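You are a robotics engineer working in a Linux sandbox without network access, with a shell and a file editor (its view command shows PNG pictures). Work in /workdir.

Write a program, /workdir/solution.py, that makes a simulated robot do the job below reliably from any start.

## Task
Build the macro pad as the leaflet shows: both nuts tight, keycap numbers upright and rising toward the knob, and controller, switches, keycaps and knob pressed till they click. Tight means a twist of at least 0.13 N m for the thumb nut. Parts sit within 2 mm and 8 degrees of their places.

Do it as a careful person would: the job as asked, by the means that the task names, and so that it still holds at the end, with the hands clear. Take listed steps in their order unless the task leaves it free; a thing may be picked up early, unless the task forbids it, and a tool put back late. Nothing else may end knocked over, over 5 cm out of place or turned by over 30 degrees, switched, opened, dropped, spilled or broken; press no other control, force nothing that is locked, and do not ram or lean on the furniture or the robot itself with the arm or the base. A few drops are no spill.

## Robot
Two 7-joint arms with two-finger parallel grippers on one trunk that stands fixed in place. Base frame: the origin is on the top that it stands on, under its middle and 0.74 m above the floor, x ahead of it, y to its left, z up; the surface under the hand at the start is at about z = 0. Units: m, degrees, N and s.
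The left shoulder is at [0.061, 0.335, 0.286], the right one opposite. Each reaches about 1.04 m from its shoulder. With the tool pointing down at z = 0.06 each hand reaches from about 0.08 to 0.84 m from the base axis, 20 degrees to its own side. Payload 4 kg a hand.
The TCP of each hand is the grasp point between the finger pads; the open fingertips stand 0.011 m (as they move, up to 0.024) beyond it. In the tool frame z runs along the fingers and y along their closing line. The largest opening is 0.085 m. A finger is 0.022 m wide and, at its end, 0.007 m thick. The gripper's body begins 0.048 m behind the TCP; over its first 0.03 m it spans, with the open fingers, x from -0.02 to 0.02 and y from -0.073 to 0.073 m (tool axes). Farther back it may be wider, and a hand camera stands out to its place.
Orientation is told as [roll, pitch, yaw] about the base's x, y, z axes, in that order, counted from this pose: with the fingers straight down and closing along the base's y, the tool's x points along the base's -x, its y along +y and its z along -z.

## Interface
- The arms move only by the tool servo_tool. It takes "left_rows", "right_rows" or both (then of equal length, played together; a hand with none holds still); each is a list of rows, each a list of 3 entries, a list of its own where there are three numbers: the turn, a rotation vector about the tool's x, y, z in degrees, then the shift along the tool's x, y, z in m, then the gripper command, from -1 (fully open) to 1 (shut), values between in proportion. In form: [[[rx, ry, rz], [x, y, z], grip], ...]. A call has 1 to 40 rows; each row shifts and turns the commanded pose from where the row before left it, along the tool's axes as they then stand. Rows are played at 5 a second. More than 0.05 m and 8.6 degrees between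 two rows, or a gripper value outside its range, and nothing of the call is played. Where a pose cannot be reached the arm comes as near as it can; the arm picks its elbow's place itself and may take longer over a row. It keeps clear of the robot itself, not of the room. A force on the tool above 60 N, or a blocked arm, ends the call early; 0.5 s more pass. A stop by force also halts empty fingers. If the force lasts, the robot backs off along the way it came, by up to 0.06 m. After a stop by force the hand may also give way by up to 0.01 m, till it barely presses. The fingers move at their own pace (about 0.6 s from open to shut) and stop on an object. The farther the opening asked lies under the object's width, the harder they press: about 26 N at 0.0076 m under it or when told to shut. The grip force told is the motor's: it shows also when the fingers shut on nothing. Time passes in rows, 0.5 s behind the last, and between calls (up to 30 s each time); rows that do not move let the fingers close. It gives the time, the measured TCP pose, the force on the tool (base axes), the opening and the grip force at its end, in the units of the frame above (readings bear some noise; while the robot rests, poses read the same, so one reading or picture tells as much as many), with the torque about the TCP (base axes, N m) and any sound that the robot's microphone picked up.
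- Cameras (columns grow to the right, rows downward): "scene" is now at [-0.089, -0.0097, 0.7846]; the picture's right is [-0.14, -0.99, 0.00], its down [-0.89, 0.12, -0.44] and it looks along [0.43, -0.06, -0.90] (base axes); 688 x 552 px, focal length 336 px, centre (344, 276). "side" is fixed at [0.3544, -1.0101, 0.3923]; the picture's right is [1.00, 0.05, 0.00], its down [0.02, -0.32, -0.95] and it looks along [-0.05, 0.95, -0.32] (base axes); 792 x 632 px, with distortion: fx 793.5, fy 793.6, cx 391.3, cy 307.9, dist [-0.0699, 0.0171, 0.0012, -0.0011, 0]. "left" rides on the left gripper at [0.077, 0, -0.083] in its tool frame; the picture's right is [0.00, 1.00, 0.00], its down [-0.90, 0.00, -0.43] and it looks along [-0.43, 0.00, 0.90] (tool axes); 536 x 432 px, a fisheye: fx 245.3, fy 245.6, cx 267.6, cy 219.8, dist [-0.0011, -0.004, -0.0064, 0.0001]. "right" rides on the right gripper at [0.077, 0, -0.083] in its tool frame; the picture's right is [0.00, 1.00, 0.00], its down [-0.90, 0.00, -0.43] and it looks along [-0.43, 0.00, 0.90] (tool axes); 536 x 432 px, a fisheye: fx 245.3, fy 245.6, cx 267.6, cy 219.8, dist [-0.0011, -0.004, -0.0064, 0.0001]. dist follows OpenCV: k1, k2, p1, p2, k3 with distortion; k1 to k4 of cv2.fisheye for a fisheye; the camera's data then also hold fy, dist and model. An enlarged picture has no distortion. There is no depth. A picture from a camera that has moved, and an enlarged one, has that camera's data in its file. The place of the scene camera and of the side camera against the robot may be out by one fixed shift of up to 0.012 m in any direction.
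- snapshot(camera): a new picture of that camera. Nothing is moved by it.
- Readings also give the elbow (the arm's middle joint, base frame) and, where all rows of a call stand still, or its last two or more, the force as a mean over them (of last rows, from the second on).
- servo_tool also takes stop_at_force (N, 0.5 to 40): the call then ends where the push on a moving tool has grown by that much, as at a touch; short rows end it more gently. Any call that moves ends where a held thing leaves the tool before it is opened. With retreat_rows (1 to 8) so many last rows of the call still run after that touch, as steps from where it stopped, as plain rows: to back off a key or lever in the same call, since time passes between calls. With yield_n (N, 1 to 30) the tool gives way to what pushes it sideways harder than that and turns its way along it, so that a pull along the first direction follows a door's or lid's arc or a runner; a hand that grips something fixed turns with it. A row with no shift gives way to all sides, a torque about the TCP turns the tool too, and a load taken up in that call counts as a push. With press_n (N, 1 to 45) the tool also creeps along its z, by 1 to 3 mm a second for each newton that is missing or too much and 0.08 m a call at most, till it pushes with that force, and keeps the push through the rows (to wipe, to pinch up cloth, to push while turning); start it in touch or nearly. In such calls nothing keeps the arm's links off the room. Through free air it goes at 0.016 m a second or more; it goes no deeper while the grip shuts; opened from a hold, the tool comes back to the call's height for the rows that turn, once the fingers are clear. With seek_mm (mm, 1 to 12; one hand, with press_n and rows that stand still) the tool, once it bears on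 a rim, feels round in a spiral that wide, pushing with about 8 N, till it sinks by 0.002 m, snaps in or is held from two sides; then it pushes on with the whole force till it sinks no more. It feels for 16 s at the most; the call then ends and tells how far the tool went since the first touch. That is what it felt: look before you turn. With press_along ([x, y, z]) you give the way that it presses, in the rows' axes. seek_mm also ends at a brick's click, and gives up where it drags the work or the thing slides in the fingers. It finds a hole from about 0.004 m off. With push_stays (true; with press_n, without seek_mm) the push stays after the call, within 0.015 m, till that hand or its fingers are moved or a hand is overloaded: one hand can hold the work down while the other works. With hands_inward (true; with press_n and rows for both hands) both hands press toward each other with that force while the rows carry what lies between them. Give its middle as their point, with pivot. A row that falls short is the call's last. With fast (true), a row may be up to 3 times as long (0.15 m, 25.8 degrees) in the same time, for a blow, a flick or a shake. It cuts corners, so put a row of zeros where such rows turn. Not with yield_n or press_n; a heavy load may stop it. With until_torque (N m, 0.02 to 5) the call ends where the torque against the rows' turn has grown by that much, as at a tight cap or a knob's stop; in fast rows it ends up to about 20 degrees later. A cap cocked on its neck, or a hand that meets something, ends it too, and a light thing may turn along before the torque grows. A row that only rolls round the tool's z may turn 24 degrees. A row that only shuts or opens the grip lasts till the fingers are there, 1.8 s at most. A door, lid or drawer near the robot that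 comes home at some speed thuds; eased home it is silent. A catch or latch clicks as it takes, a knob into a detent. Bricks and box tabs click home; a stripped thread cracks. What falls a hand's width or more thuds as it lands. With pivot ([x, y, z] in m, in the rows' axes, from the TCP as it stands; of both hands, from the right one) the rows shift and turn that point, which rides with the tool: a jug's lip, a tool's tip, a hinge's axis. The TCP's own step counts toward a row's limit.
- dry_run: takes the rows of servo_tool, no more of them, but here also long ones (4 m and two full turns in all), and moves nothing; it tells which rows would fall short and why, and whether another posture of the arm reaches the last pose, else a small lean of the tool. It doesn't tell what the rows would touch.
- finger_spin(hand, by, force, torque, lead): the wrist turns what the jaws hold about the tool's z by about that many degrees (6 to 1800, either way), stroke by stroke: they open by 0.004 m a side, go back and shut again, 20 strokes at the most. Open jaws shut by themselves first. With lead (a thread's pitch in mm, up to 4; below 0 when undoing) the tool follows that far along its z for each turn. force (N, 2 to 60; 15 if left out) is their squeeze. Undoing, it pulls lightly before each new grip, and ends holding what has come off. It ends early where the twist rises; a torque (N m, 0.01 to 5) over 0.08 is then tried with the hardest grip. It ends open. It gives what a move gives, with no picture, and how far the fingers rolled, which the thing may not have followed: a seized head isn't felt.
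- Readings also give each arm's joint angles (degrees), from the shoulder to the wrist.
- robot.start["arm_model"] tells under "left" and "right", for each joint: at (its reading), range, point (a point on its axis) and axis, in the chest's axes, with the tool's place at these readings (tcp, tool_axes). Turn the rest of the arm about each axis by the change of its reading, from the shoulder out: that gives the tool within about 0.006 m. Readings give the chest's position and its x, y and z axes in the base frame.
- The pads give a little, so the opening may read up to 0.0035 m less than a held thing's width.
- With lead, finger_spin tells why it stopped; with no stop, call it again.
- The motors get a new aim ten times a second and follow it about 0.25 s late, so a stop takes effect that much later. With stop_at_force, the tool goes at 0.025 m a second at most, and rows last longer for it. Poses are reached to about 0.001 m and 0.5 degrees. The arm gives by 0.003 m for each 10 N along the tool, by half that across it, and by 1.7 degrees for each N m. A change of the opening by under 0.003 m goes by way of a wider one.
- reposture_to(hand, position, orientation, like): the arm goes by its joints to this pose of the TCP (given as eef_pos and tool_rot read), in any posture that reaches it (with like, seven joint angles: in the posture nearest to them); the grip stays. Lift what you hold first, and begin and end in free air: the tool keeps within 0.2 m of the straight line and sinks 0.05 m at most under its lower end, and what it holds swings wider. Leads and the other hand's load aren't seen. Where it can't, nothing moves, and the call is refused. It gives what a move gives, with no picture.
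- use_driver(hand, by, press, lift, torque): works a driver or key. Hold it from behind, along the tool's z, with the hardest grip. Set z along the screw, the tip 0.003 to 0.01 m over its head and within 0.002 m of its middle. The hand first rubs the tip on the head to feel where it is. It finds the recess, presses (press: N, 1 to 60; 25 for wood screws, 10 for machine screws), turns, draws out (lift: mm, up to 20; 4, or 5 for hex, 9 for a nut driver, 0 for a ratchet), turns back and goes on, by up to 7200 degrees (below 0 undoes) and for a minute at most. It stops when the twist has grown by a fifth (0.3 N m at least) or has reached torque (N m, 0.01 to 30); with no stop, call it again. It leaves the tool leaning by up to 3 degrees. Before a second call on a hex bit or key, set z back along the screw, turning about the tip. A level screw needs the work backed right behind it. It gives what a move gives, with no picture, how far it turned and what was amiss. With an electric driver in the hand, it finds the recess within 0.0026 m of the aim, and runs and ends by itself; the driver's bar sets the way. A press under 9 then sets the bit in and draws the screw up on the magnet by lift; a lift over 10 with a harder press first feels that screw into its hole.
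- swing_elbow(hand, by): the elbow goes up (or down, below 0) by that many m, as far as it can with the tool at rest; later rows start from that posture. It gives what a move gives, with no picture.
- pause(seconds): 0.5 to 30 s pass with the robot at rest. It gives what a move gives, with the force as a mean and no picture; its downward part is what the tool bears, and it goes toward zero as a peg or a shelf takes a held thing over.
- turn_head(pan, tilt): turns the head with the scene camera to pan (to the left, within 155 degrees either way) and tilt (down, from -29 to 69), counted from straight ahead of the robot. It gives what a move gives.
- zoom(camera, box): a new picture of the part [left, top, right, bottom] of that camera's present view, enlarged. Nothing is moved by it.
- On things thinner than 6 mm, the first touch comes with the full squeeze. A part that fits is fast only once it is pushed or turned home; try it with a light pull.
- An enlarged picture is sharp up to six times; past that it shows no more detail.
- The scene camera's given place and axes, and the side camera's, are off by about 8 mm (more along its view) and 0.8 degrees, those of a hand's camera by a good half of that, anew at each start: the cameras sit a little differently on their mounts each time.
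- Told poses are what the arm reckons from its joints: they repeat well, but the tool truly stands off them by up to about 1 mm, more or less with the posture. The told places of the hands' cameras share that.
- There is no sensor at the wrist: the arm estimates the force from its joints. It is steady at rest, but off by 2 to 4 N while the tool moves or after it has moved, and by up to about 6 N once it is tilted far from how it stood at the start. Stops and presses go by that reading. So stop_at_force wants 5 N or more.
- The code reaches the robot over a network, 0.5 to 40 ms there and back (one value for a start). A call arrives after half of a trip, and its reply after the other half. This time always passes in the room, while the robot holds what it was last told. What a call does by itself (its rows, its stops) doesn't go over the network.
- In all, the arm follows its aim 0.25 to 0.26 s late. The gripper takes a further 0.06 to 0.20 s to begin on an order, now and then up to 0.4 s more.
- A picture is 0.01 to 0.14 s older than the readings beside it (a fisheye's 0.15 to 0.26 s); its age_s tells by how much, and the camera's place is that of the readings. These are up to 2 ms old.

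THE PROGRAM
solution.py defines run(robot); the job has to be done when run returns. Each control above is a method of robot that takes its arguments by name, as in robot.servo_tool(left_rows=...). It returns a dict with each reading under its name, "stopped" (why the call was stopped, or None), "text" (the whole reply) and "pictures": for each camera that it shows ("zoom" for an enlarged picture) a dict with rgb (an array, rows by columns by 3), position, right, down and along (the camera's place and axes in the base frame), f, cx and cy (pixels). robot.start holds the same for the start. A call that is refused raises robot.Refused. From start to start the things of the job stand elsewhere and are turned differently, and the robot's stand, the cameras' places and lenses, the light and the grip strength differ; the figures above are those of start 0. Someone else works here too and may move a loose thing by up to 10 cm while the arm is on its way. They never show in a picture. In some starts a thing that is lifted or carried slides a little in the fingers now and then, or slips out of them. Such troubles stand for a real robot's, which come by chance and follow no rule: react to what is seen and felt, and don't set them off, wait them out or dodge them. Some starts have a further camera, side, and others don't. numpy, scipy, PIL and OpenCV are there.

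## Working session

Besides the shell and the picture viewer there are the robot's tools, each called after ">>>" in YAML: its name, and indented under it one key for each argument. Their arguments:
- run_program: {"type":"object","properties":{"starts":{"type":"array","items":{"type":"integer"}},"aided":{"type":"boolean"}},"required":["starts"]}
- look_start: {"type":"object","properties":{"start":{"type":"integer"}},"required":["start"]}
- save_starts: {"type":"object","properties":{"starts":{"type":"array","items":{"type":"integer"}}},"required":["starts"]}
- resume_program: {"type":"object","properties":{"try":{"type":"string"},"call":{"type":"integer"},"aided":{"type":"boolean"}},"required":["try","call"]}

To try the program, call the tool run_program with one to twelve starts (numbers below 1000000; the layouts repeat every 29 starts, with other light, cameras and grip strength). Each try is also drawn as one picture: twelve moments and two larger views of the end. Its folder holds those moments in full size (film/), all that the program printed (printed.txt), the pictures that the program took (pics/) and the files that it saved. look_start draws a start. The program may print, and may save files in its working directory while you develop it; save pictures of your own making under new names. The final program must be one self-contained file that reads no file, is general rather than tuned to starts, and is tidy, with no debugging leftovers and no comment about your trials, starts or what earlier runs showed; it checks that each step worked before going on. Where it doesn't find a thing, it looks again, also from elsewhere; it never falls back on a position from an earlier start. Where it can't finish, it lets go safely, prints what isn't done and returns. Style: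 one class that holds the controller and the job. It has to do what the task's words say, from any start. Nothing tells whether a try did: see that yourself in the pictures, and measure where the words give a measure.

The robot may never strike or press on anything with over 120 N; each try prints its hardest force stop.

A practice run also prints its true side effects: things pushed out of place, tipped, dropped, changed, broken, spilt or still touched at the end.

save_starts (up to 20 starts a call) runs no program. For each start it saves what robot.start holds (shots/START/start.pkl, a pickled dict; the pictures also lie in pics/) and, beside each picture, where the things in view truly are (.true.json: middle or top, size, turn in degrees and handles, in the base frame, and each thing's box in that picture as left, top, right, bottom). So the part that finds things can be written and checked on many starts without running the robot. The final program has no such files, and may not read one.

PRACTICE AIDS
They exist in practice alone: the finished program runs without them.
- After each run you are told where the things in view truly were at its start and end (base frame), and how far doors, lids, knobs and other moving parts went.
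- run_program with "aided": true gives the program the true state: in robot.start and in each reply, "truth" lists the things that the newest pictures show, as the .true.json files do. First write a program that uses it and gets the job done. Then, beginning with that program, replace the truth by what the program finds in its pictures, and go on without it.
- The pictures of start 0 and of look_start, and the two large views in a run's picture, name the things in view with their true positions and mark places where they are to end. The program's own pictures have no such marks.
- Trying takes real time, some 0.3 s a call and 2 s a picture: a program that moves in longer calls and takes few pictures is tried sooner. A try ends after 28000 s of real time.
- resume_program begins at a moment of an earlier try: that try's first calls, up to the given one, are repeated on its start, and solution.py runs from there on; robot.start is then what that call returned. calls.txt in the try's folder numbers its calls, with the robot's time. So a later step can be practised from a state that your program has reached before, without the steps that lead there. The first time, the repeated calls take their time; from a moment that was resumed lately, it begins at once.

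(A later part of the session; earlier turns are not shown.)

View /tmp/m.jpg

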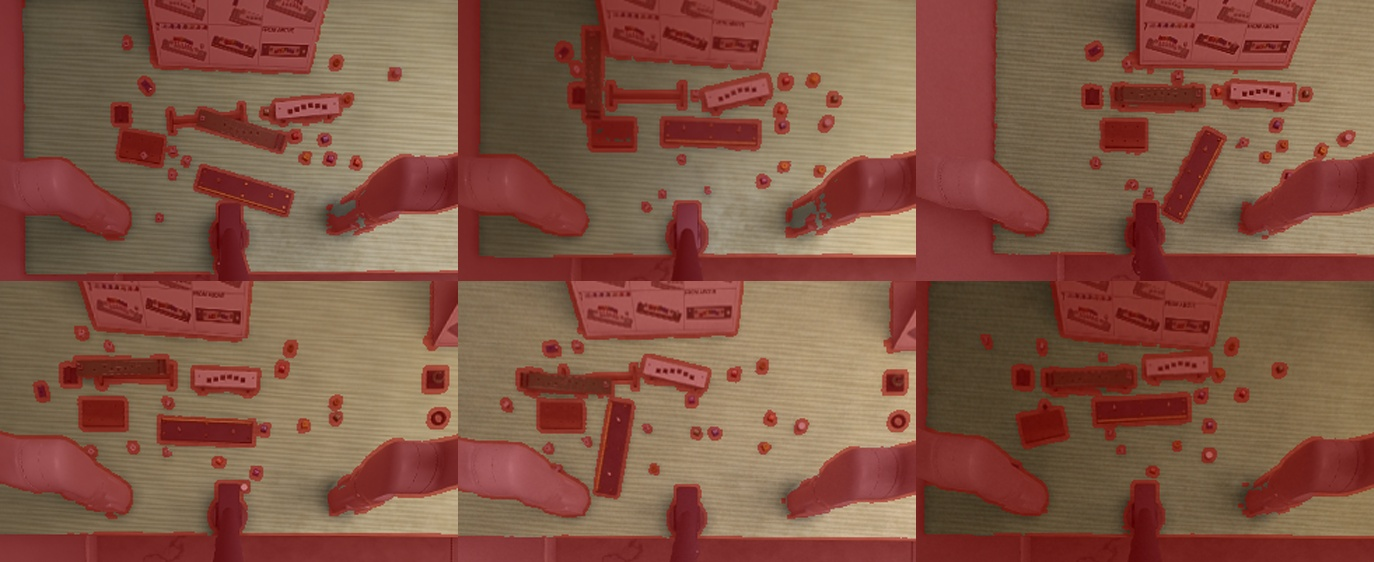

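```bash
cd /workdir && wc -l src/* && cat src/p0_head.py src/p1_shapes.py src/p2_parts.py
```

```text
   88 src/p0_head.py
   86 src/p1_shapes.py
  168 src/p2_parts.py
  131 src/p3a_vision.py
  178 src/p3b_find.py
  191 src/p4_arm.py
  228 src/p6a_robot.py
  166 src/p6b_look.py
  231 src/p6c_carry.py
  341 src/p6d_job.py
 1808 total
"""Builds the macro pad: board, plate, nuts, controller, switches, keycaps and knob, in that order.

Every part is found by its colour, measured by fitting an edge model to hand camera pictures,
measured again in the fingers, and led to its seat by what the same camera sees of the seat.
Lengths are in m, but the shapes of the parts are written in mm.
"""
import functools
import itertools
from types import SimpleNamespace as Record

import cv2
import numpy as np
from scipy.sparse.csgraph import dijkstra
from scipy.spatial.transform import Rotation

MM = 0.001
UP = np.array([0.0, 0.0, 1.0])
TABLE_LOW, TABLE_HIGH = (-0.12, -0.85), (0.9, 0.85)  # the stretch of the base frame's x and y that is searched


# ---------------------------------------------------------------- poses (4 x 4 matrices)

def shift(x=0.0, y=0.0, z=0.0):
    pose = np.eye(4)
    pose[:3, 3] = x, y, z
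    return pose


def turn(axis, degrees):
    i, j = {"x": (1, 2), "y": (2, 0), "z": (0, 1)}[axis]
    c, s = np.cos(np.radians(degrees)), np.sin(np.radians(degrees))
    pose = np.eye(4)
    pose[i, i], pose[i, j], pose[j, i], pose[j, j] = c, -s, s, c
    return pose


def frame(axes, origin):
    pose = np.eye(4)
    pose[:3, :3], pose[:3, 3] = axes, origin
    return pose


def inverse(pose):
    return frame(pose[:3, :3].T, -pose[:3, :3].T @ pose[:3, 3])


def apply(pose, points):
    return np.asarray(points) @ pose[:3, :3].T + pose[:3, 3]


def moved(pose, step):
    """The pose shifted by step[:3] and turned about its own origin by the rotation vector step[3:]."""
    return frame(Rotation.from_rotvec(step[3:]).as_matrix() @ pose[:3, :3], pose[:3, 3] + step[:3])


def difference(pose, other):
    """The step that takes `other` to `pose`."""
    return np.r_[pose[:3, 3] - other[:3, 3], Rotation.from_matrix(pose[:3, :3] @ other[:3, :3].T).as_rotvec()]


def raised(pose, height):
    return shift(z=height) @ pose


def distance(pose, other):
    return float(np.linalg.norm(pose[:3, 3] - other[:3, 3]))


def angle(pose, other):
    return float(np.degrees(np.arccos(np.clip((np.sum(pose[:3, :3] * other[:3, :3]) - 1) / 2, -1, 1))))


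def tilt(pose):
    return float(np.degrees(np.arccos(np.clip(pose[2, 2], -1, 1))))


def heading(pose):
    return float(np.degrees(np.arctan2(pose[1, 0], pose[0, 0])))


def levelled(pose):
    """The pose laid flat on the table."""
    return shift(*pose[:2, 3]) @ turn("z", heading(pose))


def unit(vectors):
    return vectors / np.maximum(np.linalg.norm(vectors, axis=-1, keepdims=True), 1e-12)


# ---------------------------------------------------------------- shapes

def oblong(half_x, half_y, cut=0.0, at=(0, 0)):
    """Counterclockwise outline of a rectangle, with its corners cut off if asked."""
    x, y = half_x, half_y
    half = [(x, -y + cut), (x, y - cut), (x - cut, y), (-x + cut, y)] if cut else [(x, -y), (x, y)]
    return np.vstack([half, np.negative(half)]) + at


def ring(radius, at=(0, 0), sides=24, start=0.0):
    angles = np.radians(start) + np.arange(sides) * 2 * np.pi / sides
    return radius * np.c_[np.cos(angles), np.sin(angles)] + at


def solid(colour, lower, z0, z1, upper=None, edges="bst"):
    """A convex body between two outlines. The edges that show: bottom, top, and sharp or round sides."""
    low = np.c_[lower, np.full(len(lower), z0)] * MM
    high = np.c_[lower if upper is None else upper, np.full(len(lower), z1)] * MM
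    low_next, high_next = np.roll(low, -1, 0), np.roll(high, -1, 0)
    sides = unit(np.cross(low_next - low, high - low))
    tops = np.tile(UP, (len(low), 1))
    kinds = {"b": (low, low_next, sides, -tops, False), "t": (high, high_next, sides, tops, False),
             "s": (low, high, sides, np.roll(sides, 1, 0), False), "r": (low, high, sides, np.roll(sides, 1, 0), True)}
    planes = np.vstack([np.c_[sides, -np.sum(sides * low, 1)], [0, 0, 1, -z1 * MM], [0, 0, -1, z0 * MM]])
    return Record(colour=colour, lines=[kinds[kind] for kind in edges], planes=planes, corners=np.vstack([low, high]))


def block(x0, x1, y0, y1, top, bottom=0.0):
    """An upright box, given in m."""
    return solid(None, np.array([(x1, y0), (x1, y1), (x0, y1), (x0, y0)]) / MM, bottom / MM, top / MM, edges="t")


def mark(colour, outline, z, facing=1):
    """An outline drawn on a flat face, or the rim of a hole in it."""
    points = np.c_[outline, np.full(len(outline), z)] * MM
    normals = np.tile(UP * facing, (len(points), 1))
    return Record(colour=colour, lines=[(points, np.roll(points, -1, 0), normals, normals, False)],
                  planes=None, corners=points)


def placed(pieces, pose):
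    """The pieces, moved by the pose."""
    axes, result = pose[:3, :3].T, []
    for piece in pieces:
        lines = [(apply(pose, starts), apply(pose, ends), firsts @ axes, seconds @ axes, rounded)
                 for starts, ends, firsts, seconds, rounded in piece.lines]
        result.append(Record(colour=piece.colour, lines=lines, corners=apply(pose, piece.corners),
                             planes=None if piece.planes is None else piece.planes @ inverse(pose)))
    return result


def edge_model(pieces, spacing):
    """Points along the pieces' edges, each with its direction and the normals of the faces beside it."""
    rows = []
    for piece in pieces:
        for starts, ends, firsts, seconds, rounded in piece.lines:
            counts = np.linalg.norm(ends - starts, axis=1) / (spacing * MM)
            counts = np.maximum(1, np.minimum(counts, 20 + counts / 4) + 0.37).astype(int)
            line = np.repeat(np.arange(len(counts)), counts)
            share = (np.arange(len(line)) - (np.cumsum(counts) - counts)[line] + 0.5) / counts[line]
            steps = (ends - starts)[line]
            rows.append(np.c_[starts[line] + share[:, None] * steps, unit(steps), firsts[line], seconds[line],
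                              np.full(len(line), rounded)])
    rows = np.vstack(rows)
    bodies = [piece for piece in pieces if piece.planes is not None]
    return Record(pieces=pieces, points=rows[:, :3], along=rows[:, 3:6], first=rows[:, 6:9], second=rows[:, 9:12],
                  rounded=rows[:, 12] > 0, planes=np.vstack([body.planes for body in bodies]),
                  starts=np.cumsum([0] + [len(body.planes) for body in bodies[:-1]]),
                  corners=np.vstack([body.corners for body in bodies]))


def hidden(model, points, eye):
    """Which points the model's bodies hide from the eye (all in the model's frame)."""
    outside = points @ model.planes[:, :3].T + model.planes[:, 3] + 0.04 * MM
    rate = (eye - points) @ model.planes[:, :3].T
    crossing = -outside / np.where(np.abs(rate) < 1e-12, 1e-12, rate)
    enter = np.maximum.reduceat(np.where(rate < 0, crossing, 0.0), model.starts, axis=1)
    leave = np.minimum.reduceat(np.where(rate >= 0, crossing, 1.0), model.starts, axis=1)
    return (enter < leave).any(1)


def gaps(model, points):
    """About how far each point lies outside the model's bodies."""
    outside = points @ model.planes[:, :3].T + model.planes[:, 3]
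    return np.maximum.reduceat(outside, model.starts, axis=1).min(1)

# ---------------------------------------------------------------- the kit
# The pad's frame: x toward the knob, y away from the yellow stripe, z up from the table.

KEYS = [(-47.625 + 19.05 * i, y) for i, y in enumerate((-6, -2, 3, 6, 3, -2))]
STUDS = [(-76, 5), (76, 5)]
CAP_COLOURS = ("red", "orange", "yellow", "green", "blue", "purple")
BOARD_LEVEL, PLATE_LEVEL, PLATE_TOP = 18.0, 19.6, 24.55
PITCH = 0.8 * MM


def base_shape():
    pieces = [solid("dark", oblong(131, 30, 0.8), 0, 10, edges="t"),
              mark("yellow", oblong(126.5, 2.2, at=(0, -26.5)), 11.2)]
    for x, y in ((-119, 16), (0, 17), (119, 16)):
        pieces += [solid("yellow", ring(3.55, (x, way * y), 6, 30), 11, 18) for way in (-1, 1)]
    for at in STUDS:
        pieces += [solid("yellow", ring(5.55, at, 6, 30), 11, 18), solid("grey", ring(2.5, at, 16), 18, 33, edges="r"),
                   solid("grey", ring(2.5, at, 16), 33, 34, ring(1.5, at, 16), edges="t")]
    return edge_model(pieces, 1.0)


def board_shape():
    pieces = [solid("green", oblong(126, 22), 0, 1.6)]
    pieces += [mark(None, ring(2.85, at, 16), 1.6) for at in STUDS + KEYS]
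    pieces += [solid("dark", oblong(2.15, 17.2, at=(-112 + x, 0)), 1.6, 6.6) for x in (-7.62, 7.62)]
    pieces += [solid("grey", oblong(6, 6, at=(112, 0)), 1.6, 8.1), solid("grey", ring(3, (112, 0)), 8.1, 21, edges="r"),
               solid("grey", ring(3, (112, 0)), 21, 21.8, ring(2, (112, 0)), edges="t")]
    return edge_model(pieces, 1.0)


def plate_shape():
    pieces = [solid("grey", oblong(87, 22), 0, 5)]
    pieces += [mark("wood", oblong(7.1, 7.1, at=at), 5) for at in KEYS]
    pieces += [mark("wood", ring(2.8, at, 16), 5) for at in STUDS]
    return edge_model(pieces, 1.0)


def nut_shape():
    return edge_model([solid("yellow", ring(6.2, sides=16), 0, 2.5, edges="br"),
                       solid("yellow", ring(9, sides=16), 2.5, 11.5, edges="brt"),
                       solid("yellow", ring(9, sides=16), 11.5, 12, ring(8.5, sides=16), edges="t"),
                       mark(None, ring(2.55, sides=16), 12), mark(None, ring(2.55, sides=16), 0, -1)], 0.7)


def controller_shape():
    pieces = [solid("blue", oblong(9, 16.45), 6.4, 8), solid("dark", oblong(3.5, 3.5, at=(0, -3)), 8, 9),
              solid("grey", oblong(4.4, 3.45, 0.7, at=(0, 13.9)), 8, 11, edges="bt")]
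    for x in (-7.62, 7.62):
        pieces += [solid("dark", oblong(1.25, 15.25, at=(x, 0)), 4, 6.4, edges="b"),
                   solid(None, oblong(0.4, 14.4, at=(x, 0)), 0, 4, edges="")]
        pieces += [mark(None, oblong(0.42, 0.42, at=(x, 2.54 * (i - 5.5))), 8.9) for i in range(12)]
    return edge_model(pieces, 0.7)


def switch_shape():
    return edge_model([solid("dark", ring(2, sides=12), -7.7, -4.9, edges="br"),
                       solid("dark", oblong(6.4, 6.4), -4.9, 0, oblong(6.95, 6.95), edges="bs"),
                       solid("grey", oblong(7.8, 7.8, 0.7), 0, 1, edges="bt"),
                       solid("grey", oblong(6.95, 6.95, 0.55), 1, 6.5, oblong(5.8, 5.8, 0.55), edges="bt"),
                       mark("red", oblong(3, 3), 6.6),
                       solid("red", oblong(2.04, 0.67), 6.6, 10.25, edges="st"),
                       solid("red", oblong(0.67, 2.04), 6.6, 10.25, edges="st")], 0.6)


def keycap_shape(colour):
    return edge_model([solid(colour, oblong(9.07, 9.07, 0.7), 0, 11.1, oblong(7.5, 7.5, 0.7), edges="br"),
                       solid(colour, oblong(7.5, 7.5, 0.7), 11.1, 11.7, oblong(7.04, 7.04, 0.5), edges="t")], 0.6)


def knob_shape():
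    return edge_model([solid(None, ring(10), 0, 15, edges="brt"), solid("grey", ring(10), 15, 16, ring(9), edges="t"),
                       mark(None, ring(3.2, sides=16), 0, -1)], 0.7)


def finger_reach(opening):
    """How far the fingertips stand beyond the TCP at this opening."""
    return np.sqrt((59.4 * MM) ** 2 - (opening / 2 - 4.9 * MM) ** 2) - 35.1 * MM


def pads_shape(opening):
    """The two finger pads in the tool's frame."""
    arc = np.radians([0, 30, 60, 90])
    corner = np.c_[7.4 + 3.6 * np.cos(arc), 3.6 * np.sin(arc) - 3.6]
    outline = np.vstack([(11, -37.2), corner, corner[::-1] * (-1, 1), (-11, -37.2)])
    pad = [solid(None, outline, 0, 1.57, edges="bt"), solid(None, outline, 1.57, 6.6, edges="")]
    for way in (-1, 1):
        pad += placed([mark(None, oblong(3.3, 18, at=(-3.3 * way, -19.2)), 11)], turn("y", 90 * way))
    place = shift(y=-opening / 2, z=finger_reach(opening)) @ turn("x", 90)
    return edge_model(placed(pad, place) + placed(pad, turn("z", 180) @ place), 0.8)


def fingers_shape(opening):
    """The gripper as plain blocks in the tool's frame: the pads, their thicker backs and the body."""
    inner, tip = opening / 2, finger_reach(opening)
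    finger = [block(-0.011, 0.011, inner, inner + 0.007, tip, tip - 0.038),
              block(-0.008, 0.008, inner, inner + 0.014, tip - 0.007, tip - 0.038),
              block(-0.016, 0.016, inner + 0.003, inner + 0.04, tip - 0.038, -0.08)]
    body = block(-0.02, 0.02, -0.073, 0.073, -0.048, -0.078)
    return edge_model(finger + placed(finger, turn("z", 180)) + [body], 2.0)


@functools.cache
def fingertips(opening):
    """Points on the fingers' ends, in the tool's frame."""
    points = fingers_shape(opening).points
    return points[points[:, 2] > -0.005]


def faces(across, half_width, half_length, x=0.0):
    """Two opposite faces of a part that may be gripped: across which heading, their size, and where along its x."""
    return Record(across=across, width=2 * half_width * MM, half_length=half_length * MM, x=x * MM)


def make_part(name, model, colours, area, lies, likeness, sides, band, lowest, seats, entry, slack, top, **more):
    """What the robot knows of a kind of part (mm and degrees).

    colours, area: how it shows from above. lies: how it can rest, as (heading of the tilt's axis, tilt).
    likeness: the turn after which its shape is the same. band: the heights between which the pads hold it.
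    lowest: how low on it the fingertips may be. entry: how far above its seat it first meets it.
    slack: the least and the most that it may be above its seat when let go. top: where to press on it.
    taper: how its faces slope. clear: the share of its edges that a picture must show.
    started: the height under which it is surely in its seat. calm: the tilts at which it may be laid down.
    slope: how far from level the line across the gripped faces may be. firm: the least hold that will do.
    """
    restings = [turn("x", by) @ turn("z", -about) for about, by in lies]
    restings = [raised(pose, -apply(pose, model.corners)[:, 2].min()) for pose in restings]
    low, high = model.corners.min(0), model.corners.max(0)
    usual = dict(long=False, round=False, legend=False, clicks=False, taper=0, clear=0.58, started=(entry - 1) * MM,
                 calm=(0, 18), slope=0.15, firm=0.02)
    return Record(**{**usual, **more}, name=name, model=model, colours=colours, area=area, restings=restings,
                  likeness=likeness, sides=sides, band=np.multiply(band, MM), lowest=lowest * MM,
                  middle=(low + high) / 2, radius=np.linalg.norm(high - low) / 2, entry=entry * MM,
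                  seats=[shift(*np.multiply(seat, MM)) for seat in seats], slack=np.multiply(slack, MM),
                  top=np.multiply(top, MM))


def make_kit():
    """The parts. `board_end` is the board as gripped by its sockets or encoder, to be laid across the base."""
    flat, board = dict(long=True, clear=0.68, started=6 * MM, calm=(0, 0)), board_shape()
    return Record(
        base=make_part("base", base_shape(), ("dark", "yellow"), 15700, [(0, 0)], 360, [], (1, 10), 1,
                       [], 0, (0, 0), (0, 0, 11), long=True, clear=0.55),
        board=make_part("board", board, ("green",), 11000, [(0, 0)], 360, [faces(90, 22, 60)], (0, 1.6), -4,
                        [(0, 0, BOARD_LEVEL)], 16, (-1, 4), (0, 0, 1.6), firm=0.62, **flat),
        board_end=make_part("board", board, ("green",), 11000, [(0, 0)], 360,
                            [faces(90, 17.2, 10, -112), faces(0, 9.8, 10, -112), faces(0, 6, 5, 112), faces(90, 6, 5, 112)],
                            (1.6, 6.6), 2.1, itertools.product((-37, 37), (-90, -20, 20, 90), [11]), 25, (0, 0),
                            (0, 0, 1.6), **flat),
        plate=make_part("plate", plate_shape(), ("grey",), 7600, [(0, 0)], 360, [faces(90, 22, 45)], (0, 5), 0.8,
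                        [(0, 0, PLATE_LEVEL)], 14.4, (-1, 4), (0, -10, 5), slope=0.5, **flat),
        nut=make_part("nut", nut_shape(), ("yellow",), 260, [(0, 0), (11.25, 90), (0, 180)], 22.5,
                      [faces(by, 8.83, 1.7) for by in np.arange(11.25, 180, 22.5)], (2.5, 11.5), 2.5,
                      [(*at, PLATE_TOP) for at in STUDS], 9.5, (0, 4), (0, 0, 12),
                      round=True, started=6.5 * MM, clear=0.55),
        controller=make_part("controller", controller_shape(), ("blue",), 480,
                             [(0, 0), (0, 180), (90, 101), (270, 101)], 360, [faces(0, 9, 11), faces(90, 16.9, 6)],
                             (4.5, 8), 4, [(-112, 0, BOARD_LEVEL + 2.6)], 4, (1.5, 2), (0, -2, 9), clicks=True),
        switch=make_part("switch", switch_shape(), ("grey", "red"), 250, [(0, by) for by in (0, 31.3, 74, 110, 136)],
                         90, [faces(0, 7.8, 7), faces(90, 7.8, 7)], (0, 1), -2.2, [(*at, PLATE_TOP) for at in KEYS],
                         8, (2, 4), (0, 0, 10.25), clicks=True, taper=11.8, started=5 * MM, clear=0.52, calm=(26, 33)),
        caps=[make_part(f"keycap F{i + 1}", keycap_shape(colour), (colour,), 330, [(0, 0), (0, 97.8), (0, 180)], 90,
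                        [faces(0, 9, 7), faces(90, 9, 7)], (1, 11.7), 2, [(*KEYS[i], PLATE_TOP + 6.5)], 4, (1.5, 2),
                        (0, 0, 11.7), clicks=True, taper=7.8, legend=True)
              for i, colour in enumerate(CAP_COLOURS)],
        knob=make_part("knob", knob_shape(), ("grey",), 260, [(0, 0), (0, 90), (0, 180)], 15,
                       [faces(by, 9.9, 1.3) for by in np.arange(7.5, 180, 15)], (1, 15), 3, [(112, 0, BOARD_LEVEL + 12)],
                       10, (2.5, 3.5), (0, 0, 16), clicks=True, round=True, clear=0.5))
```

```bash
cd /workdir && cat src/p4_arm.py src/p6a_robot.py
```

```text
# ---------------------------------------------------------------- the arms

HANDS = ("left", "right")
SIDE = {"left": 1, "right": -1}
UPPER_ARM, FOREARM, WRIST_TO_TCP = 0.4208, 0.3143, 0.3095
JOINT_SIGNS = {"left": np.array([-1, 1, 1, 1, 1, 1, 1]), "right": np.array([1, 1, -1, 1, -1, 1, -1])}
JOINT_LOW = np.array([-170, -120, -170, 14, -170, -112, -168])
JOINT_HIGH = np.array([170, 120, 170, 141, 170, 112, 168])
POINTING_DOWN = turn("y", 180)
FULL_OPENING = 0.085
PARKED = np.array([0, -5, 0, 50, 0, 105, 90.0])
CAMERA = frame(np.array([[0, -0.9026, -0.4304], [1, 0, 0], [0, -0.4304, 0.9026]]), [0.077, 0, -0.083])
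TRAVEL_HEIGHT = 0.1
ARM_GIVE = 0.3 * MM  # along the tool, for each N
SEARCH_PLACES = [(0.15, 0.48), (0.15, 0.18), (0.4, 0.45), (0.4, 0.15), (0.0, 0.5), (0.0, 0.16), (0.6, 0.42),
                 (0.15, -0.48), (0.15, -0.18), (0.4, -0.45), (0.4, -0.15), (0.0, -0.5), (0.0, -0.16), (0.6, -0.42)]


def other_hand(hand):
    return HANDS[hand == "left"]


def shoulder(hand):
    return np.array([0.06, 0.33 * SIDE[hand], 0.2858])


def skeleton(hand, joints):
    """Elbow, wrist and tool pose at these joint angles."""
    q = joints * JOINT_SIGNS[hand]
    elbow = shift(*shoulder(hand)) @ turn("z", q[0]) @ turn("y", q[1]) @ shift(z=UPPER_ARM)
    wrist = elbow @ turn("z", q[2]) @ turn("y", q[3]) @ shift(z=FOREARM)
    tool = wrist @ turn("z", q[4]) @ turn("y", q[5]) @ turn("z", q[6] + 180) @ shift(z=WRIST_TO_TCP)
    return elbow[:3, 3], wrist[:3, 3], tool


def ball_angles(axes, share):
    """Turns about z, y and z that give the axes: the way with the smaller turns, the last weighed by `share`."""
    first = np.degrees(np.arctan2(axes[1, 2], axes[0, 2]))
    second = np.degrees(np.arccos(np.clip(axes[2, 2], -1, 1)))
    third = np.degrees(np.arctan2(axes[2, 1], -axes[2, 0]))
    if (1 - share) * abs(first) + share * abs(third) > 90:
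        return first - np.copysign(180, first), -second, third - np.copysign(180, third)
    return first, second, third


def posture(hand, tool, swivel):
    """Joint angles for the tool pose, with the elbow swung inward by `swivel` degrees; None if out of range."""
    span = tool[:3, 3] - WRIST_TO_TCP * tool[:3, 2] - shoulder(hand)
    length = np.linalg.norm(span)
    bend = (length ** 2 - UPPER_ARM ** 2 - FOREARM ** 2) / (2 * UPPER_ARM * FOREARM)
    if abs(bend) >= 1:
        return None
    bend = np.degrees(np.arccos(bend))
    lift = np.degrees(np.arccos((length ** 2 + UPPER_ARM ** 2 - FOREARM ** 2) / (2 * length * UPPER_ARM)))
    upper = (turn("z", np.degrees(np.arctan2(span[1], span[0]))) @ turn("y", np.degrees(np.arccos(span[2] / length)))
             @ turn("z", swivel * SIDE[hand]) @ turn("y", -lift))
    rest = inverse(upper @ turn("y", bend)) @ tool @ turn("z", 180)
    joints = np.r_[ball_angles(upper, 0.5), bend, ball_angles(rest, 0.0)] * JOINT_SIGNS[hand]
    return joints if (joints > JOINT_LOW).all() and (joints < JOINT_HIGH).all() else None


def follow(hand, joints, step):
    """The joint angles after a small step of the tool, which the arm shares out with the least motion."""
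    tool = skeleton(hand, joints)[2]
    slopes = np.array([difference(skeleton(hand, joints + change)[2], tool) for change in 0.1 * np.eye(7)]).T / 0.1
    return joints + np.linalg.pinv(slopes) @ step


def robot_solids():
    """The mast with its foot and bracket, and the arms' fixed columns."""
    return [solid(None, ring(49, sides=12), 0, 45), solid(None, ring(40, sides=12), 45, 300),
            block(0, 0.074, -0.021, 0.021, 0.117, 0.087),
            solid(None, ring(25, (-20, 0), 8), 110, 850, ring(70, (-150, 0), 8))] + [
        solid(None, ring(48, shoulder(hand)[:2] / MM, 12), 0, 340) for hand in HANDS]


def hand_balls(opening):
    """Balls (x, y, z, radius) in the tool's frame that fill the hand; the first four are the fingertips."""
    tip, balls = finger_reach(opening), []
    for side in (-1, 1):
        balls[:0] = [(x, side * (opening / 2 + 0.005), tip - 0.008, 0.008) for x in (-0.005, 0.005)]
        balls += [(0, side * (opening / 2 + 0.014), -0.022, 0.016), (0, side * (0.043 + 0.1 * opening), -0.052, 0.021),
                  (0.045, side * 0.025, -0.17, 0.024)]
    return np.array(balls + [(0, 0, -0.06, 0.025), (0, 0, -0.105, 0.038), (0, 0, -0.145, 0.044), (0, 0, -0.195, 0.044),
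                             (0, 0, -0.25, 0.044), (0.083, 0, -0.098, 0.018), (0.055, 0, -0.115, 0.012)])


def arm_balls(hand, joints):
    """Balls in the base frame that fill the arm from the shoulder to the wrist; the first three are by its column."""
    elbow, wrist, _ = skeleton(hand, joints)
    upper, lower = np.linspace(shoulder(hand), elbow, 6), np.linspace(elbow, wrist, 5)[1:]
    return np.vstack([np.c_[upper, np.full(6, 0.062)], np.c_[lower, np.full(4, 0.058)]])


def parked_balls(hand):
    """Balls in the base frame that fill the parked arm with its hand."""
    balls = hand_balls(FULL_OPENING)
    return np.vstack([arm_balls(hand, PARKED), np.c_[apply(skeleton(hand, PARKED)[2], balls[:, :3]), balls[:, 3]]])


PARKED_BALLS = {hand: parked_balls(hand) for hand in HANDS}
PAD_BULK = edge_model([block(-0.126, 0.126, -0.022, 0.022, 0.036)], 1000)


def upright_tool(place, yaw, lean=0.0):
    """The tool pointing down at a place, its camera toward `yaw`; a lean above zero lifts the camera."""
    return shift(*place) @ turn("z", yaw + 180) @ POINTING_DOWN @ turn("y", lean)


def square_holds(part, pose):
    """Where the pads may lie flat on the part: the closing line's heading, the width, and points of the faces."""
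    for pair, along in itertools.product(part.sides, np.arange(-60, 61, 15) * MM if part.long else [0]):
        face = pose @ shift(pair.x) @ turn("z", pair.across) @ shift(y=along)
        slope, length = abs(face[2, 0]), min(pair.half_length, 0.011)
        if slope <= part.slope and abs(along) <= pair.half_length:
            band = apply(face, [(0, y, z) for y in np.linspace(-length, length, 7) for z in np.linspace(*part.band, 5)])
            yield Record(heading=heading(face), width=pair.width, centre=band.mean(0),
                         band=band - UP * slope * pair.width / 2 * part.long,
                         cost=7.5 * abs(along) + 6 * slope * part.long + 0.5 * (pair.x > 0))


def skewed_holds(part, pose):
    """Holds on a small part from every side, for where its faces cannot be got at."""
    corners, middle = apply(pose, part.model.corners), apply(pose, part.middle)
    for by in range(0, 180, 20):
        line = turn("z", by)[:3, 0]
        span = (corners - middle) @ line
        band = middle + np.array(list(itertools.product((-4, 0, 4), repeat=3))) * MM
        yield Record(heading=by, width=np.ptp(span), centre=middle + line * (span.min() + span.max()) / 2,
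                     band=band, cost=40 * np.ptp(span) - 0.6)


def grasps(part, pose, holds, for_seat):
    """Ways to grip the part where it lies, each with the tool's pose, its lean and how much of the faces it covers."""
    floor = 0.0 if part.long else max(apply(pose, part.model.corners)[:, 2].min(), 0.0)
    across, deep = np.meshgrid([0] if part.long else np.arange(-8, 8.1, 2), np.arange(-12, 10.1, 0.4), indexing="ij")
    offsets = np.stack([across, np.zeros_like(across), deep], -1) * MM
    for hold, facing in itertools.product(holds, (-90, 90)):
        tip, yaw = finger_reach(hold.width), hold.heading + facing
        level = upright_tool(hold.centre, yaw)
        own = np.degrees(np.arctan2(-pose[:3, 2] @ level[:3, 0], -pose[:3, 2] @ level[:3, 2]))
        slants = [0] if part.long else (0, 10, -10, 20, -20, 31, -31, 42, -42)
        leans = own + np.array(slants) if for_seat else [own * part.long, 15, -15, 30, -25, -33, 45, 55]
        for lean in (lean for lean in leans if -36 <= lean <= 58):
            start = upright_tool(hold.centre, yaw, lean) @ shift(z=-tip)
            corners = apply(start, offsets[..., None, :] + [(-0.011, 0, tip), (0.011, 0, tip)])
            free = (corners[..., 2].min(-1) > floor + 0.7 * MM) & (deep < 6.1 + 4 * part.long)
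            if for_seat or part.long:
                free &= apply(inverse(pose), corners)[..., 2].min(-1) > part.lowest
            inside = apply(inverse(start), hold.band) - offsets[..., None, :]
            bite = np.minimum(0.011 - np.abs(inside[..., 0]), tip - inside[..., 2])
            covers = np.clip(bite / (3 * MM), 0, 1).mean(-1) * free
            for i, j in enumerate(np.argmax(covers + 0.001 * free * deep, axis=1)):
                if covers[i, j] > part.firm:
                    yield Record(tool=start @ shift(*offsets[i, j]), width=hold.width, lean=lean, slant=lean - own,
                                 kind=(round(yaw), round(lean)),  #dev
                                 cover=covers[i, j], offset=abs(across[i, j]), cost=hold.cost,
                                 waist=apply(inverse(pose), hold.centre))


def putting_leans(load):
    """The tool's leans for laying a held part down, each after how badly it would then land; the best first."""
    part, leans = load.part, np.arange(-36, 59, 2)
    ups = np.c_[np.sin(np.radians(leans)), 0 * leans, -np.cos(np.radians(leans))]
    tilts = np.degrees(np.arccos(np.clip(ups @ load.pose[:3, 2], -1, 1)))
    falls = (apply(load.pose, part.model.corners) @ ups.T).min(0) - (fingertips(load.width) @ ups.T).min(0)
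    off = np.abs(tilts - np.clip(tilts, *part.calm)) + 0.1 * np.abs(tilts - part.calm[0])
    return sorted(zip(off + 0.02 * np.abs(leans) + 2.5 * np.maximum(falls, 0) / MM, leans))


def turns_left(pose, seat):
    """By how many degrees a nut can surely still be turned, but at least a short stroke."""
    return max((pose[2, 3] - seat[2, 3] - 0.4 * MM) / PITCH * 360, 57)


def crowding(part, pose, tool, opening, view):
    """The share of the fingers' room that the view shows taken up by something other than the part."""
    tip = finger_reach(opening)
    points = apply(tool, [(x, side * (opening / 2 + y * MM), tip - z * MM) for side in (-1, 1)
                          for x in np.linspace(-0.012, 0.012, 7) for y, z in ((0, 0), (4, 0), (8, 0), (15, 8))])
    back = inverse(pose)
    points = points[~hidden(part.model, apply(back, points + 2 * (points - view.pose[:3, 3]) * 0.2),
                            apply(back, view.pose[:3, 3]))]
    if not len(points):
        return 0.0
    pixels = project(view, points)[None]
    tints, sharp = sample(view.tint, pixels)[0], sample(view.sharpness, pixels)[0] > 0.06
    coloured = (unlike(tints, "wood") > 0.55) & (unlike(tints, "brown") > 0.5)
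    wooden = (sharp | (unlike(tints, "wood") > 0.55)) * (0.4 if apply(tool, (0, 0, tip))[2] > 0.007 else 1.0)
    return float(np.maximum(coloured, wooden).sum() / 56)


class MacroPadBuilder:
    """Controls the robot and does the job."""

    def __init__(self, robot):
        self.robot, self.reading, self.kit = robot, robot.start, make_kit()
        self.aim = {hand: self.tool(hand) for hand in HANDS}
        self.opening = dict.fromkeys(HANDS, FULL_OPENING)
        self.lenses = {hand: robot.start["pictures"][hand] for hand in HANDS}
        self.mount = {hand: np.eye(4) for hand in HANDS}
        self.held = dict.fromkeys(HANDS)
        self.at_rest, self.clicked = True, False
        self.furniture = [block(-1, 2, 0.4, 2, 2), block(0.68, 2, -2, 2, 2), block(0.45, 2, -2, 2, 0.2)]
        self.scene_error = np.eye(4)
        self.room = self.pad = self.assembly = self.lost_at = None
        self.fitted, self.surveys, self.visited, self.failed_grasps, self.pops = [], [], [], [], []
        self.update_room()

    # ------------------------------------------------------------ readings and plain moves

    def call(self, control, **arguments):
        reply = getattr(self.robot, control)(**arguments)
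        dev.called(self, control, arguments, reply)  #dev
        if "left_eef_pos" in reply:
            self.reading = reply
        for hand in HANDS:
            if self.held[hand] and ("left the tool" in (reply["stopped"] or "") or self.width(hand) < MM):
                self.held[hand], self.lost_at = None, self.tool(hand)[:3, 3]
        sounds = "".join(line for line in reply["text"].splitlines() if line.startswith("heard:"))
        self.clicked = (self.clicked or "snap" in sounds or "click" in sounds) and "pop" not in sounds
        if "pop" in sounds:
            self.pops.append(min((self.tool(hand)[:3, 3] for hand in HANDS), key=lambda place: place[2]))
        return reply

    def tool(self, hand):
        axes = Rotation.from_euler("xyz", self.reading[f"{hand}_tool_rot"], degrees=True).as_matrix()
        return frame(axes, self.reading[f"{hand}_eef_pos"]) @ POINTING_DOWN

    def joints(self, hand):
        return np.array(self.reading[f"{hand}_joint angles"])

    def width(self, hand):
        return self.reading[f"{hand}_width"]

    def glide(self, hand, goal, speed=0.12, **options):
        """Moves the tool along a straight line; tells why it stopped early, if it did."""
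        start, grip = self.aim[hand], 1 - 2 * self.opening[hand] / FULL_OPENING
        step = difference(goal, start)
        count = int(np.clip(np.ceil(max(np.linalg.norm(step[:3]) * 5 / speed, angle(goal, start) / 7)), 1, 40))
        rows = []
        for i in range(count):
            back = moved(start, step * i / count)[:3, :3].T / count
            rows.append([np.degrees(back @ step[3:]).tolist(), (back @ step[:3]).tolist(), float(grip)])
        stopped = self.call("servo_tool", **{f"{hand}_rows": rows}, **options)["stopped"]
        self.aim[hand], self.at_rest = self.tool(hand) if stopped else goal, False
        return stopped

    def nudge(self, hand, goal):
        """Moves the tool until its readings, which friction keeps a little off the aim, agree with the goal."""
        self.glide(hand, goal, 0.05)
        for _ in range(3):
            error = difference(goal, self.tool(hand))
            if np.linalg.norm(error[:2]) < 0.45 * MM and abs(error[2]) < MM and np.linalg.norm(error[3:]) < 0.007:
                break
            self.glide(hand, moved(goal, 0.7 * error))
            self.aim[hand] = goal

    def roll(self, hand, degrees, advance=0.0):
        """Turns the tool about its own axis, clockwise as it looks, and moves it that far along the axis."""
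        count, grip = int(abs(degrees) / 17) + 1, 1 - 2 * self.opening[hand] / FULL_OPENING
        rows = [[[0, 0, float(degrees / count)], [0, 0, float(advance / count)], float(grip)]] * count
        stopped = self.call("servo_tool", **{f"{hand}_rows": rows})["stopped"]
        self.aim[hand] = self.tool(hand) if stopped else self.aim[hand] @ turn("z", degrees) @ shift(z=advance)
        self.at_rest = False
        return stopped

    def set_opening(self, hand, opening):
        self.opening[hand] = min(opening, FULL_OPENING)
        self.glide(hand, self.aim[hand])

    def swing(self, hand, joints, goal=None):
        """Moves the arm by its joints to a posture, by halves where the robot refuses; tells whether it got there."""
        goal = skeleton(hand, joints)[2] if goal is None else goal
        turned = Rotation.from_matrix((goal @ POINTING_DOWN)[:3, :3]).as_euler("xyz", degrees=True)
        try:
            stopped = self.call("reposture_to", hand=hand, position=goal[:3, 3].tolist(), orientation=turned.tolist(),
                                like=joints.tolist())["stopped"]
        except self.robot.Refused:
            start = self.joints(hand)
            dev.note("refused", np.round(start), np.round(joints))  #dev
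            return (np.abs(joints - start).max() > 16 and self.swing(hand, (start + joints) / 2)
                    and self.swing(hand, joints, goal))
        self.aim[hand], self.at_rest = self.tool(hand) if stopped else goal, False
        return not stopped

    # ------------------------------------------------------------ keeping clear of things

    def update_room(self):
        self.room = edge_model(robot_solids() + placed(self.furniture, self.scene_error), 1000)

    def clearance(self, hand, joints, tool, opening, load=None):
        """The least gap between the arm, with what it holds, and the room or the other, parked arm."""
        balls = hand_balls(opening)
        behind = balls[:, 2] < -0.04
        balls[:, :3] = apply(tool, balls[:, :3])
        body = balls[behind]
        least = np.min(body[:, 2] - body[:, 3]) - 0.012
        if self.pad is not None:
            least = min(least, np.min(gaps(PAD_BULK, apply(inverse(self.pad), body[:, :3])) - body[:, 3]))
        balls = np.vstack([balls, arm_balls(hand, joints)[3:]])
        if load is not None:
            corners = apply(tool @ load.pose, load.part.model.corners[:8])
            balls = np.vstack([balls, np.c_[corners, np.zeros(8)]])
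        other = PARKED_BALLS[other_hand(hand)]
        apart = np.linalg.norm(balls[:, None, :3] - other[:, :3], axis=2) - other[:, 3]
        return min(least, np.min(np.minimum(gaps(self.room, balls[:, :3]), apart.min(1)) - balls[:, 3]))

    def column(self, hand, bottom, opening, rise, load=None):
        """A way down to a tool pose: from travelling height along the tool, and the last `rise` straight down."""
        near = raised(bottom, rise)
        top = near @ shift(z=max(TRAVEL_HEIGHT - near[2, 3], 0) / near[2, 2])
        best = None
        for swivel in (0, 15, -15, 30, -30, 50):
            poses = (bottom, near, top) if rise else (top,)
            ways = [posture(hand, pose, swivel) for pose in poses]
            if any(way is None for way in ways) or np.ptp(ways, axis=0).max() > 40:
                continue
            gap = min(self.clearance(hand, way, pose, opening, load) for way, pose in zip(ways, poses))
            strain = np.max(np.maximum(JOINT_LOW + 10 - ways, ways - (JOINT_HIGH - 10)), initial=0) / 10
            cost = (0.006 * abs(swivel) + 40 * max(0.02 - gap, 0) + 0.4 * strain + 0.02 * max(22 - abs(ways[0][5]), 0))
            if gap > 0.002 and (best is None or cost < best.cost):
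                best = Record(hand=hand, bottom=bottom, near=near, top=top, joints=ways[-1], cost=cost, gap=gap)
            if best is not None and best.cost < 0.1:
                break
        return best

    def room_for(self, hand, joints):
        """The arm's clearance in a posture, and the height of its fingertips or of what they hold."""
        tool, load = skeleton(hand, joints)[2], self.held[hand]
        ends = [(0, 0, 0.024)] if load is None else apply(load.pose, load.part.model.corners[:8])
        return np.array([self.clearance(hand, joints, tool, self.width(hand), load), apply(tool, ends)[:, 2].min()])

    def path_is_clear(self, hand, start, end, growth):
        """Whether the straight way between two postures is roomy; near its ends it may be as tight as these."""
        steps, gain = int(np.abs(end - start).max() / 5) + 3, growth * np.abs(end - start)[:4].max()
        first, last = self.room_for(hand, start) - 0.003, self.room_for(hand, end) - 0.003
        for share in sorted(np.linspace(0, 1, steps)[1:-1], key=lambda share: abs(share - 0.5)):
            needed = np.min([(0.015, 0.065), first + gain * share, last + gain * (1 - share)], 0)
            if (self.room_for(hand, start + (end - start) * share) < needed).any():
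                return False
        return True

    def free_postures(self, hand, start, end, seed):
        """Postures well clear of everything: some near the way between two others, some with the arm drawn in."""
        chance = np.random.default_rng(seed)
        for i in range(120):
            via = start + (end - start) * np.clip(chance.uniform(-0.2, 1.2), 0, 1)
            via += chance.normal(0, [15, 12, 6, 15, 8, 12, 30]) * (0.3 + i / 100) + [0, -8, 0, 0, 0, 4, 0]
            if i % 2:
                via[1:5] = chance.uniform(-10, 45), via[2] * chance.uniform(), chance.uniform(55, 125), via[4] / 2
                via[5] = chance.normal(175, 12) - via[1] - via[3]
            via = np.clip(via, JOINT_LOW, JOINT_HIGH)
            if (self.room_for(hand, via) > (0.022, 0.08)).all():
                yield via

    def route(self, hand, end, attempt):
        """The postures at which to stop on a short way to another; None if no way is found."""
        start, growth = self.joints(hand), 0.00015 * (2 - attempt)
        if self.path_is_clear(hand, start, end, growth):
            return []
        postures = np.array([start, end, *self.free_postures(hand, start, end, attempt)])
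        steps = np.abs(postures[:, None] - postures)
        lengths, clear = steps.max(2) + 0.2 * steps.sum(2) + 25, set()
        lengths[0, 1] = np.inf
        for _ in range(500):
            before, path = dijkstra(lengths, indices=0, return_predecessors=True)[1], [1]
            if before[1] < 0:
                break
            while path[0]:
                path.insert(0, before[path[0]])
            for leg in zip(path, path[1:]):
                if leg not in clear and not self.path_is_clear(hand, *postures[list(leg)], growth):
                    lengths[leg] = np.inf
                    break
                clear.add(leg)
            else:
                return postures[path[1:-1]]
        return None

    def travel(self, hand, goal, joints):
        """Takes the arm through free air to a posture, by a detour where the direct way is not clear."""
        if np.abs(joints - self.joints(hand)).max() < 8 and distance(goal, self.aim[hand]) < 0.06:
            return self.glide(hand, goal) is None
        for attempt in range(3):
            route = self.route(hand, joints, attempt)
            dev.note("via", *np.round(route)) if route is not None and len(route) else None  #dev
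            if route is not None and all(self.swing(hand, via) for via in route) and self.swing(hand, joints, goal):
                return True
        dev.note("no path", np.round(self.joints(hand)), np.round(joints))  #dev
        return False

    def is_parked(self, hand):
        return np.abs(self.joints(hand) - PARKED)[:6].max() < 12

    def park(self, hand):
        for _ in range(3):
            if self.is_parked(hand) or self.travel(hand, skeleton(hand, PARKED)[2], PARKED):
                return
            self.glide(hand, self.aim[hand] @ shift(z=-0.05))
        raise RuntimeError(f"the {hand} arm finds no way to its parking place")

    def enter(self, column):
        """Goes to the top of a column, with the other arm out of the way."""
        self.park(other_hand(column.hand))
        return self.travel(column.hand, column.top, column.joints)

    def leave(self, hand, rise=0.025):
        """Goes straight up, and on along the tool to travelling height."""
        near = raised(self.aim[hand], rise)
        top = near @ shift(z=max(TRAVEL_HEIGHT - near[2, 3], 0) / near[2, 2])
        if tilt(near) < 175:
            self.glide(hand, near, 0.08)
        self.glide(hand, top)

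    def effort(self, column):
        """What it costs to get to a column and work there."""
        return column.cost + 0.002 * np.abs(column.joints - self.joints(column.hand)).max()
```

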